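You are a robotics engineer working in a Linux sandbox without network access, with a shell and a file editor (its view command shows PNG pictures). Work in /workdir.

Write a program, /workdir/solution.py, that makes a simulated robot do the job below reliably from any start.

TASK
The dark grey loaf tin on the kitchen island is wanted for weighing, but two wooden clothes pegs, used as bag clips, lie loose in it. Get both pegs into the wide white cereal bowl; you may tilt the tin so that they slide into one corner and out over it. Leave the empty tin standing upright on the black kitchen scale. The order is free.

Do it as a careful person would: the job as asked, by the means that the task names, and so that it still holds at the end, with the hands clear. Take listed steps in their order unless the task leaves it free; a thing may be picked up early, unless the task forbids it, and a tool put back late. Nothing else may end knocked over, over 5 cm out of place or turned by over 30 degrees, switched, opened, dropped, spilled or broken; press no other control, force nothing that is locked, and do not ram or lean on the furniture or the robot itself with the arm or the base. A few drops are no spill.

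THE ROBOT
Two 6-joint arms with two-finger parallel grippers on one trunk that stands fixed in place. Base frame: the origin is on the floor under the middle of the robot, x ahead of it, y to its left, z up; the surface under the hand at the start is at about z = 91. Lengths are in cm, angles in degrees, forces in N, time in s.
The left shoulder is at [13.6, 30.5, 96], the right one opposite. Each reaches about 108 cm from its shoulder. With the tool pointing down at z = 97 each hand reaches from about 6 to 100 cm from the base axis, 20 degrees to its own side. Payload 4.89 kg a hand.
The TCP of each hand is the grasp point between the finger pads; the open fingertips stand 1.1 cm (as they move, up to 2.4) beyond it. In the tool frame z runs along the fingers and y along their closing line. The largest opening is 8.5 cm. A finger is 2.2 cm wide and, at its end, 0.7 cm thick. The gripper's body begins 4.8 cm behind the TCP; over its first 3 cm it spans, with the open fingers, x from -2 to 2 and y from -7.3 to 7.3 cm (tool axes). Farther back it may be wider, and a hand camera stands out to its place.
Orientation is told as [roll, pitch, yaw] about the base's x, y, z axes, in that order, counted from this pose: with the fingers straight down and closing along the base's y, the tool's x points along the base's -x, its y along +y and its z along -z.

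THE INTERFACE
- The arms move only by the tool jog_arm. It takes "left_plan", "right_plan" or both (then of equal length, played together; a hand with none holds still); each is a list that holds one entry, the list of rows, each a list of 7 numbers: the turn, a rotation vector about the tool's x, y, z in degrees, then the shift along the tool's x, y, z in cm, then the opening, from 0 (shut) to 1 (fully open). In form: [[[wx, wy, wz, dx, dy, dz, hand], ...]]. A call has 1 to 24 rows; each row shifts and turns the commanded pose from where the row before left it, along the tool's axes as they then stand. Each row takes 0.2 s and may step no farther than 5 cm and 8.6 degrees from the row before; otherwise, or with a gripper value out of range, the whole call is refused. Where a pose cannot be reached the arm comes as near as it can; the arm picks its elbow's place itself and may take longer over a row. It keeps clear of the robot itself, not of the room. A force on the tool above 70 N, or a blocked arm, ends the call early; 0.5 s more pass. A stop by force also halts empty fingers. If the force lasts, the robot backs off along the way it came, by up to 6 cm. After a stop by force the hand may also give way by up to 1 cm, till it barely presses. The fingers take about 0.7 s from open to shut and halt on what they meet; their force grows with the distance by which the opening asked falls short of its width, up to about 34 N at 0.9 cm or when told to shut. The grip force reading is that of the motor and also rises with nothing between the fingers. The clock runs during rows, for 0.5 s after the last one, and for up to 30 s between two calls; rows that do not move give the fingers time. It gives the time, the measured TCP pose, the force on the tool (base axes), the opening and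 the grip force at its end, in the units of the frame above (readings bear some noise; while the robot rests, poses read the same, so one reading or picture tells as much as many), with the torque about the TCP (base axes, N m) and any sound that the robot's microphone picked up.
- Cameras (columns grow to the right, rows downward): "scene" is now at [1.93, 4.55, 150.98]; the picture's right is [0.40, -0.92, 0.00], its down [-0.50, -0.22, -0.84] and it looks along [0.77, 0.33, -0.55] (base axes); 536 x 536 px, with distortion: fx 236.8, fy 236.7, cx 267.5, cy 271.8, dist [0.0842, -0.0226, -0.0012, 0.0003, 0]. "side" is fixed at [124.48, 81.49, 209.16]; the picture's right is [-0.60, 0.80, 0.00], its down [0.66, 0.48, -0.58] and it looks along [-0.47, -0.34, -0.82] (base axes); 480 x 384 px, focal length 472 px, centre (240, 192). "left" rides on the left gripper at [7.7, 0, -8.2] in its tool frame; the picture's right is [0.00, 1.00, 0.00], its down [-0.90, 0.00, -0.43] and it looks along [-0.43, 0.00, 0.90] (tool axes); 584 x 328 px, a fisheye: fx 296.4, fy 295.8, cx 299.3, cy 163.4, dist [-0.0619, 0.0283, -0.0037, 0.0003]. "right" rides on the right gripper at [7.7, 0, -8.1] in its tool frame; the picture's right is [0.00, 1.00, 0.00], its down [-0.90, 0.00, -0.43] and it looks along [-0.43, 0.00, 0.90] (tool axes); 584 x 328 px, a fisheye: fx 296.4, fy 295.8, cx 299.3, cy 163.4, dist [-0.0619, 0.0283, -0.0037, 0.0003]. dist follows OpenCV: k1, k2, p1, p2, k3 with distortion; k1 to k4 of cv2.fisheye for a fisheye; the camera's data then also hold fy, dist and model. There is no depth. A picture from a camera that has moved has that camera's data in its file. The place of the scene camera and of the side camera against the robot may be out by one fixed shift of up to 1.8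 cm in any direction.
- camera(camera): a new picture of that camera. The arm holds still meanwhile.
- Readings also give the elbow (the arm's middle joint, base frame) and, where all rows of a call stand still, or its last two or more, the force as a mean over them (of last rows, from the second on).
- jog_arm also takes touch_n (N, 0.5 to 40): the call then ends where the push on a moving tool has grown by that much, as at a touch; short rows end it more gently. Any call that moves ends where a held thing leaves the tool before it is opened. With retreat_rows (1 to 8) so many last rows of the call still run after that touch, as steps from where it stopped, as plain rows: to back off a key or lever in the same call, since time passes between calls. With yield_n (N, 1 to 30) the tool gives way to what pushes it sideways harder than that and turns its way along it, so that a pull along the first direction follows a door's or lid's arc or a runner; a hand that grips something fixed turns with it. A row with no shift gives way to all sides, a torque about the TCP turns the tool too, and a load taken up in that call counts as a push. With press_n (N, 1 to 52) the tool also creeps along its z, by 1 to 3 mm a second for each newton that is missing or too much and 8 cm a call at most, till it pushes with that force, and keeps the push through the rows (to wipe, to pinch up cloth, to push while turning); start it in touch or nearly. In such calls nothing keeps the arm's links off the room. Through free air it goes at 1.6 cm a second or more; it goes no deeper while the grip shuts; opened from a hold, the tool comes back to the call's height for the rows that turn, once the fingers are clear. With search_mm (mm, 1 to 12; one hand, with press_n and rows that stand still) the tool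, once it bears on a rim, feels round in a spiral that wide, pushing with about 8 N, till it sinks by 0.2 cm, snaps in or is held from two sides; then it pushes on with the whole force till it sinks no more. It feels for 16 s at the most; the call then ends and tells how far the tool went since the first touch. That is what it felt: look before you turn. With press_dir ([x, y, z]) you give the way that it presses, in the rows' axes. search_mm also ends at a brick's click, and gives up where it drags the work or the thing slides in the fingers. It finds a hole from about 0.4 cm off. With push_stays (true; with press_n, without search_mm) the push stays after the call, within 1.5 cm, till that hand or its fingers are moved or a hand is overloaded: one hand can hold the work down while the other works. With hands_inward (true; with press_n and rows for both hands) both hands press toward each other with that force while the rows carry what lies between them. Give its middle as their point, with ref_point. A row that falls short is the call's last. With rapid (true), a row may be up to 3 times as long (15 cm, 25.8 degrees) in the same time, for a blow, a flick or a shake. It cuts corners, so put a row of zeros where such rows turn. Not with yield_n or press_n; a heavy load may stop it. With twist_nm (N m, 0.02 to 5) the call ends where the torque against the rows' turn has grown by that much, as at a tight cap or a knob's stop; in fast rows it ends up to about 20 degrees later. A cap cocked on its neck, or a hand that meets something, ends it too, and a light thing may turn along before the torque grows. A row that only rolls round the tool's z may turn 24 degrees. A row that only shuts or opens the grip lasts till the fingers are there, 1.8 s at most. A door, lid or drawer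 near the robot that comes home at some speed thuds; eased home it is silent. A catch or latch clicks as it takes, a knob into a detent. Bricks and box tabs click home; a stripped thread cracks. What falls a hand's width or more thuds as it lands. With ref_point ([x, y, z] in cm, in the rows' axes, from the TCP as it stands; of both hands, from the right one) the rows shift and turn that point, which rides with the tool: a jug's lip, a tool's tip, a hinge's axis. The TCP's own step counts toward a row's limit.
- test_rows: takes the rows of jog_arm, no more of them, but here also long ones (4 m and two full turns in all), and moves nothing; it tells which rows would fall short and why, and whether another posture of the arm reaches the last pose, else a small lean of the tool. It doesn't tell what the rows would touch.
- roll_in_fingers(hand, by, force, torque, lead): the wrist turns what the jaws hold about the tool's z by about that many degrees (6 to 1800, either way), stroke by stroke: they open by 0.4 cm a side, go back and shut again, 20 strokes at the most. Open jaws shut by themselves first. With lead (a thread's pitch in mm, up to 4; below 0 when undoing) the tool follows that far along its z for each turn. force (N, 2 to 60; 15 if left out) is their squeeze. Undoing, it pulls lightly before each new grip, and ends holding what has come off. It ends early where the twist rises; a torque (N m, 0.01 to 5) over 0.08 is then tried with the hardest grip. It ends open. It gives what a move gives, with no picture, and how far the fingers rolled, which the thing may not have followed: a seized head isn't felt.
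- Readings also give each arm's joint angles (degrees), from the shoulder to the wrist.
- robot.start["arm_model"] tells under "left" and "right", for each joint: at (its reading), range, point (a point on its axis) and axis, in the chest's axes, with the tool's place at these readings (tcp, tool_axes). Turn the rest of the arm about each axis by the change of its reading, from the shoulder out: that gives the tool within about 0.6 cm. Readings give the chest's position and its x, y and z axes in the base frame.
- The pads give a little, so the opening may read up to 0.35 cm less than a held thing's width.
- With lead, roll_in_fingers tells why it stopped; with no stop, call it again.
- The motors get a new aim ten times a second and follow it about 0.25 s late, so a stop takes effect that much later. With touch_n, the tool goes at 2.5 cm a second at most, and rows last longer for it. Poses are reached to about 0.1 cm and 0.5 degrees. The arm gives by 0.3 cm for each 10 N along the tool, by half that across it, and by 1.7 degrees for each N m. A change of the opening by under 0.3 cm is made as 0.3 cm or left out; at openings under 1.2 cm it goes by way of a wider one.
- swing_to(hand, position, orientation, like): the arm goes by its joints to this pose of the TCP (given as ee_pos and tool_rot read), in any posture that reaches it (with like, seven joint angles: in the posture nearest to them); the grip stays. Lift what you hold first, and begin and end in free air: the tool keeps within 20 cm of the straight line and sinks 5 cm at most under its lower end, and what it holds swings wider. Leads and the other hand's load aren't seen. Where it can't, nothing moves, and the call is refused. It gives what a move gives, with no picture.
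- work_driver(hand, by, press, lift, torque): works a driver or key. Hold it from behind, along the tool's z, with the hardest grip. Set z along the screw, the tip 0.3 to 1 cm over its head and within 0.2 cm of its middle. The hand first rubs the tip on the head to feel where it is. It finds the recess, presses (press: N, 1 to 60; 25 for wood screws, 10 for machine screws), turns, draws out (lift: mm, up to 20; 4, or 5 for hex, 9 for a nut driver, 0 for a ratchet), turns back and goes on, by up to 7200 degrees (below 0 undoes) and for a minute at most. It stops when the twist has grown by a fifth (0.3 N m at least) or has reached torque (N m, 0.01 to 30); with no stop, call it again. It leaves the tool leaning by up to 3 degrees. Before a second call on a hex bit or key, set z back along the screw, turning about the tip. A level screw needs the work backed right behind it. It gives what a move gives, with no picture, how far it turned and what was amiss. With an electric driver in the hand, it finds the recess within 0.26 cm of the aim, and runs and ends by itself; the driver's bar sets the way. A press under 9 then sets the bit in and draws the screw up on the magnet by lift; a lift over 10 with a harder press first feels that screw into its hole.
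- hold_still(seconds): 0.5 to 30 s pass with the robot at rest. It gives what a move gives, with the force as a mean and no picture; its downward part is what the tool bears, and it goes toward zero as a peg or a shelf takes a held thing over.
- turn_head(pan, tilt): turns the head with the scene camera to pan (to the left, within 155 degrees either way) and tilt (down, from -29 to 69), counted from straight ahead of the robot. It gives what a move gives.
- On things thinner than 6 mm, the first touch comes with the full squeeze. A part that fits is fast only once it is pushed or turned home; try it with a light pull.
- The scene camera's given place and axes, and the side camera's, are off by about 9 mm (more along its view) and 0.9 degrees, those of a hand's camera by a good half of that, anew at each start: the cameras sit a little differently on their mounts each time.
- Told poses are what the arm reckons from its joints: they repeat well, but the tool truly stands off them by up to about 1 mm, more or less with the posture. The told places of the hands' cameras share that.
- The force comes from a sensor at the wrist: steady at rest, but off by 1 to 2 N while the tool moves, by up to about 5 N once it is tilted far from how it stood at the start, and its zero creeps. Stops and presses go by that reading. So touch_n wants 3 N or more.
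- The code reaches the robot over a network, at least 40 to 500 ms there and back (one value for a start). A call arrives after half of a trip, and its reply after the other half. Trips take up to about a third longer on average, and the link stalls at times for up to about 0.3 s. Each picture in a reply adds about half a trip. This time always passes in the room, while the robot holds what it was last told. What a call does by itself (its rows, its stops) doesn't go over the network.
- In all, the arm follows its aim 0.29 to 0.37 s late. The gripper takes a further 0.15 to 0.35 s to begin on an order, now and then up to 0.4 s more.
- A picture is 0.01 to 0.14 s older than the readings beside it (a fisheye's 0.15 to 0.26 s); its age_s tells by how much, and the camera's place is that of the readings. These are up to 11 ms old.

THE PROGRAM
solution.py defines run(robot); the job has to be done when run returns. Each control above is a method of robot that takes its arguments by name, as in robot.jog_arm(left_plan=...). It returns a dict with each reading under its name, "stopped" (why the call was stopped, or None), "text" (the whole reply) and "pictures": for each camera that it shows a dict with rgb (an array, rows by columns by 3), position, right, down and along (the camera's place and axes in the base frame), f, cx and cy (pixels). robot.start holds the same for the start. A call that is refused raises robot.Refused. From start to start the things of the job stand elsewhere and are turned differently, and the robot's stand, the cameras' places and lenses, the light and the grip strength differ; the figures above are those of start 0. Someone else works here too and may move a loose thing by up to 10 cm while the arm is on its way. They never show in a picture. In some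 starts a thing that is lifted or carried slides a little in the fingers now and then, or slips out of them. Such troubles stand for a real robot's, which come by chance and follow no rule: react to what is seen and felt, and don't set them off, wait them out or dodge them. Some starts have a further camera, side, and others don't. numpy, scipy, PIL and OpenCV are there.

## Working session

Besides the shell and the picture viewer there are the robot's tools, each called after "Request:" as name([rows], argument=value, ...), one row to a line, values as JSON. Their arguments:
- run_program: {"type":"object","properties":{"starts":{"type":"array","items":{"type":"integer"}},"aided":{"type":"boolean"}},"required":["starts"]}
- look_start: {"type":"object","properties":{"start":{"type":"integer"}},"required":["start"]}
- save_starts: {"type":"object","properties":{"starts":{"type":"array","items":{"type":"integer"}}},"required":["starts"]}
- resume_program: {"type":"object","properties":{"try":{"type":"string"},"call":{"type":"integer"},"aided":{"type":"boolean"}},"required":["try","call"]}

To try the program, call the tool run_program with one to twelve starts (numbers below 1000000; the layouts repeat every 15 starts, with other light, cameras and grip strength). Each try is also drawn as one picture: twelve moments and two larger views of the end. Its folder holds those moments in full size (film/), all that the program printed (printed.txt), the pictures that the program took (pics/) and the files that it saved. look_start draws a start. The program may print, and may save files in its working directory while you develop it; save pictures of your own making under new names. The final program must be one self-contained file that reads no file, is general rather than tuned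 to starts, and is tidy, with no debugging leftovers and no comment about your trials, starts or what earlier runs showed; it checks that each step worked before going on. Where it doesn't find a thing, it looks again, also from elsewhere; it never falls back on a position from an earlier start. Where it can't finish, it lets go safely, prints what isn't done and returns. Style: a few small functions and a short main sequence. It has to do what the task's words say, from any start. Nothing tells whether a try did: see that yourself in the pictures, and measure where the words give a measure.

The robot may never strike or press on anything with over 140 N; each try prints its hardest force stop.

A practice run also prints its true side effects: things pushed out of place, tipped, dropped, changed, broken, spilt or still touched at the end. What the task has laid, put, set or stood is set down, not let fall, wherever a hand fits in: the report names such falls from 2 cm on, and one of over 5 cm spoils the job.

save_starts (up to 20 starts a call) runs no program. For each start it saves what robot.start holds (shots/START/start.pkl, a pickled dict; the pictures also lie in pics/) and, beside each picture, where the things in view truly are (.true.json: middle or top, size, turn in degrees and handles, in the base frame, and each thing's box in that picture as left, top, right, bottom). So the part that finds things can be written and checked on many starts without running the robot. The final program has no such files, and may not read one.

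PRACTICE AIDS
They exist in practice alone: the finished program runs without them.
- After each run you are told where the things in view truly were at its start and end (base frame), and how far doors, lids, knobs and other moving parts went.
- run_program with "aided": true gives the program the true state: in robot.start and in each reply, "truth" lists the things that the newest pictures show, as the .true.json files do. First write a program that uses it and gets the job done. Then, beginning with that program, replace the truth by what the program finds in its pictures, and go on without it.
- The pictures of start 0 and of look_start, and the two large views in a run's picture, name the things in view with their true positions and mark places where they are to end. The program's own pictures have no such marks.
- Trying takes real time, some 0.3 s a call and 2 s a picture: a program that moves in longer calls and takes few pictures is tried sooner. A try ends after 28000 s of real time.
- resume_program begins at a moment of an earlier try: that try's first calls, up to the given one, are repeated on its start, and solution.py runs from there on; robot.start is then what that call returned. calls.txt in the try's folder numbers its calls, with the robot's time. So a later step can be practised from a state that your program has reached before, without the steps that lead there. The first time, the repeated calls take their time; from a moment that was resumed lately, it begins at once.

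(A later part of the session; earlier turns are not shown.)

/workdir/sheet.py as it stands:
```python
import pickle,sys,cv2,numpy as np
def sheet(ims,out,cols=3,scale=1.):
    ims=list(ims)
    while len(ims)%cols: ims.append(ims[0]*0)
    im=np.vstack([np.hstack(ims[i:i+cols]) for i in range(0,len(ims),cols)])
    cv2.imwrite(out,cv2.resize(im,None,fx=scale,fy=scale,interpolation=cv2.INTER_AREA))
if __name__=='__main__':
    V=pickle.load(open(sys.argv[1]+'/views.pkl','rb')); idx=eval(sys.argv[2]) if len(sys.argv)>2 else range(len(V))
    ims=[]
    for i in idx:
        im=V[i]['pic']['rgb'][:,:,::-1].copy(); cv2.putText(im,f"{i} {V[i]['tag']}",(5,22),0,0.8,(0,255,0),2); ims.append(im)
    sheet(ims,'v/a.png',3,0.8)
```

View /workdir/start0/pics/000_side.png

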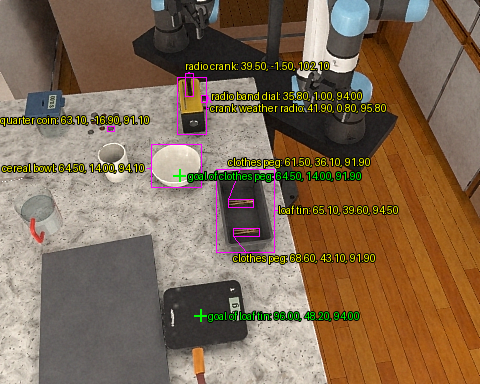

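```bash
cd /workdir && python3 sheet.py runs/007_start9 && cat runs/007_start9/log.txt | cut -c1-260
```

```text
lean 0
move [ 75.   38.6 126.4] 6.5 [75.0, 38.53, 126.32] [0.0, 0.1, -89.9] F [0.3, 0.4, 0.2] M [-0.04, 0.04, -0.01] op 0.0 17.9 el 27.1 False
  LOOK survey [(' tin', [64.3, 40.4, 94.5], -135.0, 0), (' peg', [60.7, 36.8, 91.9], 135.0, 0), (' peg', [67.8, 43.9, 91.9], 135.0, 0), ('bowl', [59.5, 10.0, 94.1], 44.0, 0), ('cale', [94.0, 50.3, 92.5], -135.0, 0)]
lean 0
move [ 61.4  10.  126.4] 10.5 [61.36, 10.09, 126.42] [-0.1, 0.0, -0.2] F [0.0, -0.3, -0.3] M [0.05, 0.01, -0.01] op 0.0 18.7 el 44.2 False
  LOOK survey [(' tin', [64.3, 40.4, 94.5], -135.0, 0), (' peg', [60.7, 36.8, 91.9], 135.0, 0), (' peg', [67.8, 43.9, 91.9], 135.0, 0), ('bowl', [59.5, 10.0, 94.1], 44.0, 0)]
lean 20
move [ 87.9  43.4 124.2] 15.0 [87.91, 43.38, 124.21] [20.2, 0.3, -89.8] F [-1.3, 1.0, 0.6] M [-0.15, -0.14, -0.06] op 0.0 18.7 el 30.2 False
  LOOK survey [(' tin', [64.3, 40.4, 94.5], -135.0, 0), (' peg', [60.7, 36.8, 91.9], 135.0, 0), (' peg', [67.8, 43.9, 91.9], 135.0, 0), ('bowl', [59.5, 10.0, 94.1], 44.0, 0), ('cale', [94.0, 50.3, 92.5], -135.0, 0)]
lean 5
move [ 72.2   9.9 126.1] 18.6 [72.14, 9.82, 126.16] [4.3, -2.0, -90.2] F [-0.9, 0.2, 0.2] M [-0.01, -0.11, 0.0] op 0.0 18.0 el 18.9 False
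  LOOK survey [(' tin', [64.3, 40.4, 94.5], -135.0, 0), (' peg', [60.7, 36.8, 91.9], 135.0, 0), (' peg', [67.8, 43.9, 91.9], 135.0, 0), ('bowl', [59.5, 10.0, 94.1], 44.0, 0)]
lean 0
move [ 60.    9.5 116. ] 21.4 [60.0, 9.53, 115.99] [0.0, -0.1, -45.1] F [-0.8, 0.0, 0.6] M [0.0, -0.12, 0.0] op 0.0 18.3 el 67.7 False
  LOOK bowl [(' tin', [64.3, 40.4, 94.5], -135.0, 0), (' peg', [60.7, 36.8, 91.9], 135.0, 0), (' peg', [67.8, 43.9, 91.9], 135.0, 0), ('bowl', [59.5, 10.0, 94.1], 44.0, 0)]
lean 0
move [ 65.1  39.6 115. ] 24.4 [65.13, 39.58, 114.9] [0.0, -0.1, -45.1] F [-0.3, -0.2, -0.3] M [0.03, -0.05, -0.01] op 0.0 18.9 el 76.5 False
  LOOK tin [(' tin', [64.3, 40.4, 94.5], -135.0, 0), (' peg', [60.7, 36.8, 91.9], 135.0, 0), (' peg', [67.8, 43.9, 91.9], 135.0, 0), ('bowl', [59.5, 10.0, 94.1], 44.0, 0), ('cale', [94.0, 50.3, 92.5], -135.0, 0)]
move [ 60.7  36.8 103. ] 26.8 [60.63, 36.69, 103.05] [0.0, -0.1, -44.6] F [-0.4, 0.6, -0.1] M [-0.09, -0.05, 0.0] op 3.41 0.1 el 98.7 False
  LOOK overpeg [(' tin', [64.3, 40.4, 94.5], -135.0, 0), (' peg', [60.7, 36.8, 91.9], 135.0, 0), (' peg', [67.8, 43.9, 91.9], 135.0, 0), ('bowl', [59.5, 10.0, 94.1], 44.0, 0), ('cale', [94.0, 50.3, 92.5], -135.0, 0)]
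move [60.7 36.8 95.5] 28.2 [60.74, 36.83, 95.49] [-0.2, 0.0, -45.2] F [-0.8, 0.4, 0.3] M [-0.06, -0.12, 0.01] op 3.41 0.0 el 105.6 False
move [60.7 36.8 92. ] 30.5 [60.78, 36.82, 93.7] [-0.2, 0.0, -45.2] F [-1.0, -0.4, 1.4] M [0.02, -0.13, 0.01] op 3.41 0.2 el 107.1 True
move [60.8 36.8 94. ] 31.5 [60.76, 36.83, 94.04] [0.3, -0.2, -44.7] F [-1.2, 0.5, 0.5] M [-0.07, -0.18, -0.01] op 3.41 0.2 el 107.2 False
hand 0.00 33.5 [60.76, 36.83, 94.05] [0.3, -0.2, -44.7] F [-0.9, 0.5, 0.3] M [-0.07, -0.13, -0.01] op 1.23 34.3 el 107.2 False
move [ 60.7  36.8 102.5] 35.3 [60.66, 36.79, 102.53] [0.0, 0.5, -45.2] F [-0.7, -0.4, -0.6] M [0.07, -0.11, -0.02] op 1.23 34.4 el 98.8 False
  LOOK lifted [(' tin', [64.3, 40.4, 94.5], -135.0, 0), (' peg', [60.6, 36.8, 100.4], 135.0, 1), (' peg', [67.8, 43.9, 91.9], 135.0, 0), ('bowl', [59.5, 10.0, 94.1], 44.0, 0), ('cale', [94.0, 50.3, 92.5], -135.0, 0)]
move [ 58.7   9.2 102.5] 38.3 [58.74, 9.1, 102.57] [-0.1, -0.1, -45.2] F [-1.0, -0.3, -0.4] M [0.06, -0.14, 0.0] op 1.23 34.8 el 87.1 False
  LOOK overbowl [(' tin', [64.3, 40.4, 94.5], -135.0, 0), (' peg', [58.7, 9.1, 100.4], 135.0, 0), (' peg', [67.8, 43.9, 91.9], 135.0, 0), ('bowl', [59.5, 10.0, 94.1], 44.0, 0)]
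move [58.7  9.2 96.5] 39.7 [58.64, 9.15, 96.47] [-0.1, -0.1, -44.7] F [-0.5, 0.1, 0.6] M [-0.02, -0.06, 0.01] op 1.23 34.6 el 93.1 False
move [58.7  9.2 92. ] 42.0 [58.73, 9.18, 94.62] [-0.1, -0.1, -44.6] F [-0.9, 0.7, 0.3] M [0.02, -0.13, 0.01] op 1.23 34.7 el 94.6 True
hand 0.24 43.8 [58.73, 9.17, 94.63] [-0.1, -0.1, -44.6] F [-0.8, 0.4, -0.2] M [-0.05, -0.12, 0.0] op 2.11 0.0 el 94.6 False
move [ 58.7   9.2 104. ] 45.8 [58.58, 9.13, 104.0] [0.1, 0.2, -45.2] F [-0.5, 0.0, 0.1] M [-0.01, -0.08, -0.02] op 2.11 0.1 el 85.5 False
  LOOK placed [(' tin', [64.3, 40.4, 94.5], -135.0, 0), (' peg', [58.8, 9.3, 92.2], 135.0, 16), (' peg', [67.8, 43.9, 91.9], 135.0, 0), ('bowl', [59.5, 10.0, 94.1], 44.0, 0)]
lean 0
move [ 65.1  39.6 115. ] 49.1 [65.1, 39.53, 114.97] [0.0, 0.0, -45.3] F [-0.8, 0.3, -0.2] M [-0.04, -0.14, -0.01] op 2.11 0.0 el 76.4 False
  LOOK tin [(' tin', [64.3, 40.4, 94.5], -135.0, 0), (' peg', [58.8, 9.3, 92.2], 135.0, 16), (' peg', [67.8, 43.9, 91.9], 135.0, 0), ('bowl', [59.5, 10.0, 94.1], 44.0, 0), ('cale', [94.0, 50.3, 92.5], -135.0, 0)]
move [ 67.8  43.9 103. ] 51.4 [67.83, 43.89, 103.02] [0.1, 0.0, -44.8] F [-0.9, 0.0, -0.5] M [0.0, -0.13, 0.0] op 3.41 0.1 el 87.1 False
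  LOOK overpeg [(' tin', [64.3, 40.4, 94.5], -135.0, 0), (' peg', [58.8, 9.3, 92.2], 135.0, 16), (' peg', [67.8, 43.9, 91.9], 135.0, 0), ('bowl', [59.5, 10.0, 94.1], 44.0, 0), ('cale', [94.0, 50.3, 92.5], -135.0, 0)]
move [67.8 43.9 95.5] 52.8 [67.9, 43.86, 95.5] [0.1, 0.0, -44.8] F [-0.7, -0.4, 0.5] M [0.06, -0.12, 0.0] op 3.41 0.2 el 94.1 False
move [67.8 43.9 92. ] 55.2 [67.79, 43.96, 93.69] [0.1, 0.0, -44.9] F [-0.6, 0.6, 0.7] M [-0.11, -0.12, 0.01] op 3.41 0.3 el 95.7 True
move [67.8 44.  94. ] 56.2 [67.77, 43.96, 94.03] [0.1, 0.0, -45.4] F [-0.7, -0.2, 0.1] M [0.03, -0.11, -0.01] op 3.41 0.0 el 95.5 False
hand 0.00 58.2 [67.77, 43.96, 94.03] [0.1, 0.0, -45.4] F [-0.6, 0.0, 0.2] M [0.01, -0.09, -0.01] op 1.23 35.1 el 95.5 False
move [ 67.8  43.9 102.5] 60.0 [67.8, 43.97, 102.53] [-0.2, 0.1, -44.8] F [-0.2, 0.3, -0.2] M [-0.05, -0.03, -0.01] op 1.23 35.1 el 87.5 False
  LOOK lifted [(' tin', [64.3, 40.4, 94.5], -135.0, 0), (' peg', [58.8, 9.3, 92.2], 135.0, 16), (' peg', [67.8, 43.9, 100.4], 135.0, 0), ('bowl', [59.5, 10.0, 94.1], 44.0, 0), ('cale', [94.0, 50.3, 92.5], -135.0, 0)]
move [ 60.3  10.8 102.5] 63.4 [60.38, 10.82, 102.55] [-0.2, -0.2, -44.8] F [-0.2, 1.0, -0.1] M [-0.13, -0.03, 0.0] op 1.23 34.6 el 86.2 False
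  LOOK overbowl [(' tin', [64.3, 40.4, 94.5], -135.0, 0), (' peg', [58.8, 9.3, 92.2], 135.0, 16), (' peg', [60.4, 10.8, 100.4], 135.0, 0), ('bowl', [59.5, 10.0, 94.1], 44.0, 0)]
move [60.3 10.8 96.5] 64.8 [60.41, 10.86, 96.58] [0.2, -0.2, -45.2] F [-1.2, -0.6, 0.2] M [0.08, -0.18, 0.01] op 1.23 34.8 el 92.0 False
move [60.3 10.8 92. ] 67.2 [60.35, 10.87, 94.63] [0.2, -0.1, -45.2] F [-1.4, 0.5, 0.5] M [-0.05, -0.15, -0.01] op 1.23 34.8 el 93.6 True
hand 0.24 69.0 [60.37, 10.88, 94.64] [0.2, -0.1, -45.2] F [-0.6, 0.9, 0.2] M [-0.07, -0.16, 0.0] op 2.09 0.0 el 93.6 False
move [ 60.3  10.8 104. ] 70.8 [60.4, 10.87, 103.99] [-0.2, 0.0, -45.2] F [-0.2, 0.8, -0.5] M [-0.1, -0.04, -0.01] op 2.11 0.1 el 84.4 False
  LOOK placed [(' tin', [64.3, 40.4, 94.5], -135.0, 0), (' peg', [58.8, 9.3, 92.1], 136.0, 0), (' peg', [60.2, 10.8, 92.1], 133.0, 0), ('bowl', [59.5, 10.0, 94.1], 44.0, 0)]
lean 0
move [ 65.1  39.6 115. ] 74.0 [64.99, 39.51, 115.0] [-0.1, 0.2, -44.9] F [-0.5, -0.2, 0.6] M [0.03, -0.1, -0.01] op 2.11 0.1 el 76.3 False
  LOOK tin [(' tin', [64.3, 40.4, 94.5], -135.0, 0), (' peg', [58.8, 9.3, 92.1], 136.0, 0), (' peg', [60.2, 10.8, 92.1], 133.0, 0), ('bowl', [59.5, 10.0, 94.1], 44.0, 0), ('cale', [94.0, 50.3, 92.5], -135.0, 0)]
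lean 15
move [ 88.3  49.9 116.1] 78.3 [88.29, 49.97, 116.19] [9.8, 11.8, -133.7] F [-1.0, 1.8, 1.3] M [-0.27, -0.09, -0.07] op 2.11 0.1 el 38.4 False
  LOOK scale [(' tin', [64.3, 40.4, 94.5], -135.0, 0), (' peg', [58.8, 9.3, 92.1], 136.0, 0), (' peg', [60.2, 10.8, 92.1], 133.0, 0), ('bowl', [59.5, 10.0, 94.1], 44.0, 0), ('cale', [94.0, 50.3, 92.5], -135.0, 0)]
lean 0
move [ 65.1  39.6 115. ] 82.2 [65.12, 39.6, 115.0] [0.0, 0.3, -45.3] F [0.1, -0.7, -0.1] M [0.11, 0.01, -0.01] op 2.11 0.1 el 76.1 False
  LOOK tin [(' tin', [64.3, 40.4, 94.5], -135.0, 0), (' peg', [58.8, 9.3, 92.1], 136.0, 0), (' peg', [60.2, 10.8, 92.1], 133.0, 0), ('bowl', [59.5, 10.0, 94.1], 44.0, 0), ('cale', [94.0, 50.3, 92.5], -135.0, 0)]
move [ 57.4  41.7 106.6] 86.1 [57.33, 41.58, 106.61] [21.4, 36.1, -121.8] F [-0.9, 2.0, 2.1] M [-0.32, 0.07, -0.2] op 3.81 0.0 el 128.9 False
  LOOK pregrasp10 [(' tin', [64.3, 40.4, 94.5], -135.0, 0), (' peg', [58.8, 9.3, 92.1], 136.0, 0), (' peg', [60.2, 10.8, 92.1], 133.0, 0), ('bowl', [59.5, 10.0, 94.1], 44.0, 0), ('cale', [94.0, 50.3, 92.5], -135.0, 0)]
move [ 59.5  43.8 101. ] 87.9 [59.46, 43.81, 100.97] [21.1, 35.8, -122.2] F [-1.0, 1.0, 2.3] M [-0.24, 0.08, -0.12] op 3.81 0.0 el 131.3 False
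  LOOK pregrasp [(' tin', [64.3, 40.4, 94.5], -135.0, 0), (' peg', [58.8, 9.3, 92.1], 136.0, 0), (' peg', [60.2, 10.8, 92.1], 133.0, 0), ('bowl', [59.5, 10.0, 94.1], 44.0, 0), ('cale', [94.0, 50.3, 92.5], -135.0, 0)]
move [59.5 43.8 96.6] 90.7 [59.52, 43.82, 96.58] [21.1, 35.8, -122.2] F [0.0, 2.7, 3.2] M [-0.47, 0.27, -0.23] op 3.81 0.0 el 134.3 False
hand 0.00 92.7 [59.52, 43.81, 96.6] [21.3, 36.2, -122.1] F [0.2, 1.7, 4.1] M [-0.32, 0.2, -0.23] op 1.03 34.2 el 134.4 False
  LOOK gripped [(' tin', [64.1, 40.5, 94.5], -135.0, 0), (' peg', [58.8, 9.3, 92.1], 136.0, 0), (' peg', [60.2, 10.8, 92.1], 133.0, 0), ('bowl', [59.5, 10.0, 94.1], 44.0, 0), ('cale', [94.0, 50.3, 92.5], -135.0, 0)]
move [ 59.5  43.8 101.6] 95.0 [59.48, 43.87, 101.51] [20.9, 36.1, -122.3] F [-1.1, 2.6, -1.4] M [-0.28, 0.26, -0.28] op 0.99 34.6 el 130.9 False
  LOOK held [(' tin', [64.1, 40.6, 99.3], -135.0, 1), (' peg', [58.8, 9.3, 92.1], 136.0, 0), (' peg', [60.2, 10.8, 92.1], 133.0, 0), ('bowl', [59.5, 10.0, 94.1], 44.0, 0), ('cale', [94.0, 50.3, 92.5], -135.0, 0)]
move [ 74.9  48.1 101.6] 98.0 [74.95, 48.05, 101.56] [21.5, 36.1, -121.9] F [-0.9, 3.0, -1.9] M [-0.32, 0.24, -0.29] op 0.99 34.9 el 107.6 False
  LOOK midway [(' tin', [79.5, 44.8, 99.3], -135.0, 1), (' peg', [58.8, 9.3, 92.1], 136.0, 0), (' peg', [60.2, 10.8, 92.1], 133.0, 0), ('bowl', [59.5, 10.0, 94.1], 44.0, 0), ('cale', [94.0, 50.3, 92.5], -135.0, 0)]
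move [ 90.4  52.4 101.6] 101.0 [90.39, 52.36, 101.54] [21.1, 35.8, -122.0] F [-2.1, 1.7, -0.3] M [-0.33, 0.15, -0.25] op 1.03 35.1 el 77.9 False
  LOOK overscale [(' tin', [94.7, 48.5, 97.8], -135.0, 4), (' peg', [58.8, 9.3, 92.1], 136.0, 0), (' peg', [60.2, 10.8, 92.1], 133.0, 0), ('bowl', [59.5, 10.0, 94.1], 44.0, 0), ('cale', [94.0, 50.3, 92.5], -135.0, 0)]
move [90.4 52.4 98.6] 103.2 [90.39, 52.31, 100.84] [21.5, 36.0, -121.7] F [-0.8, 2.8, 2.3] M [-0.59, 0.29, -0.21] op 1.03 34.7 el 78.5 True
  LOOK down [(' tin', [94.9, 48.3, 97.5], -135.0, 0), (' peg', [58.8, 9.3, 92.1], 136.0, 0), (' peg', [60.2, 10.8, 92.1], 133.0, 0), ('bowl', [59.5, 10.0, 94.1], 44.0, 0), ('cale', [94.0, 50.3, 92.5], -135.0, 0)]
hand 0.45 105.2 [90.39, 52.33, 100.85] [21.4, 36.0, -122.2] F [-1.4, 2.6, 3.0] M [-0.44, 0.11, -0.27] op 3.85 0.2 el 78.5 False
move [ 87.6  49.5 108.8] 106.6 [87.63, 49.54, 108.85] [21.4, 36.0, -122.2] F [-0.8, 2.3, 2.1] M [-0.37, 0.1, -0.24] op 3.85 0.0 el 78.8 False
lean 20
move [ 87.3  47.9 122.5] 109.2 [87.36, 47.87, 122.51] [13.1, 14.9, -133.1] F [-1.3, 0.8, 0.7] M [-0.13, -0.14, -0.05] op 3.85 0.0 el 35.8 False
  LOOK end [(' tin', [94.9, 48.3, 97.5], -135.0, 0), (' peg', [58.8, 9.3, 92.1], 136.0, 0), (' peg', [60.2, 10.8, 92.1], 133.0, 0), ('bowl', [59.5, 10.0, 94.1], 44.0, 0), ('cale', [94.0, 50.3, 92.5], -135.0, 0)]
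```

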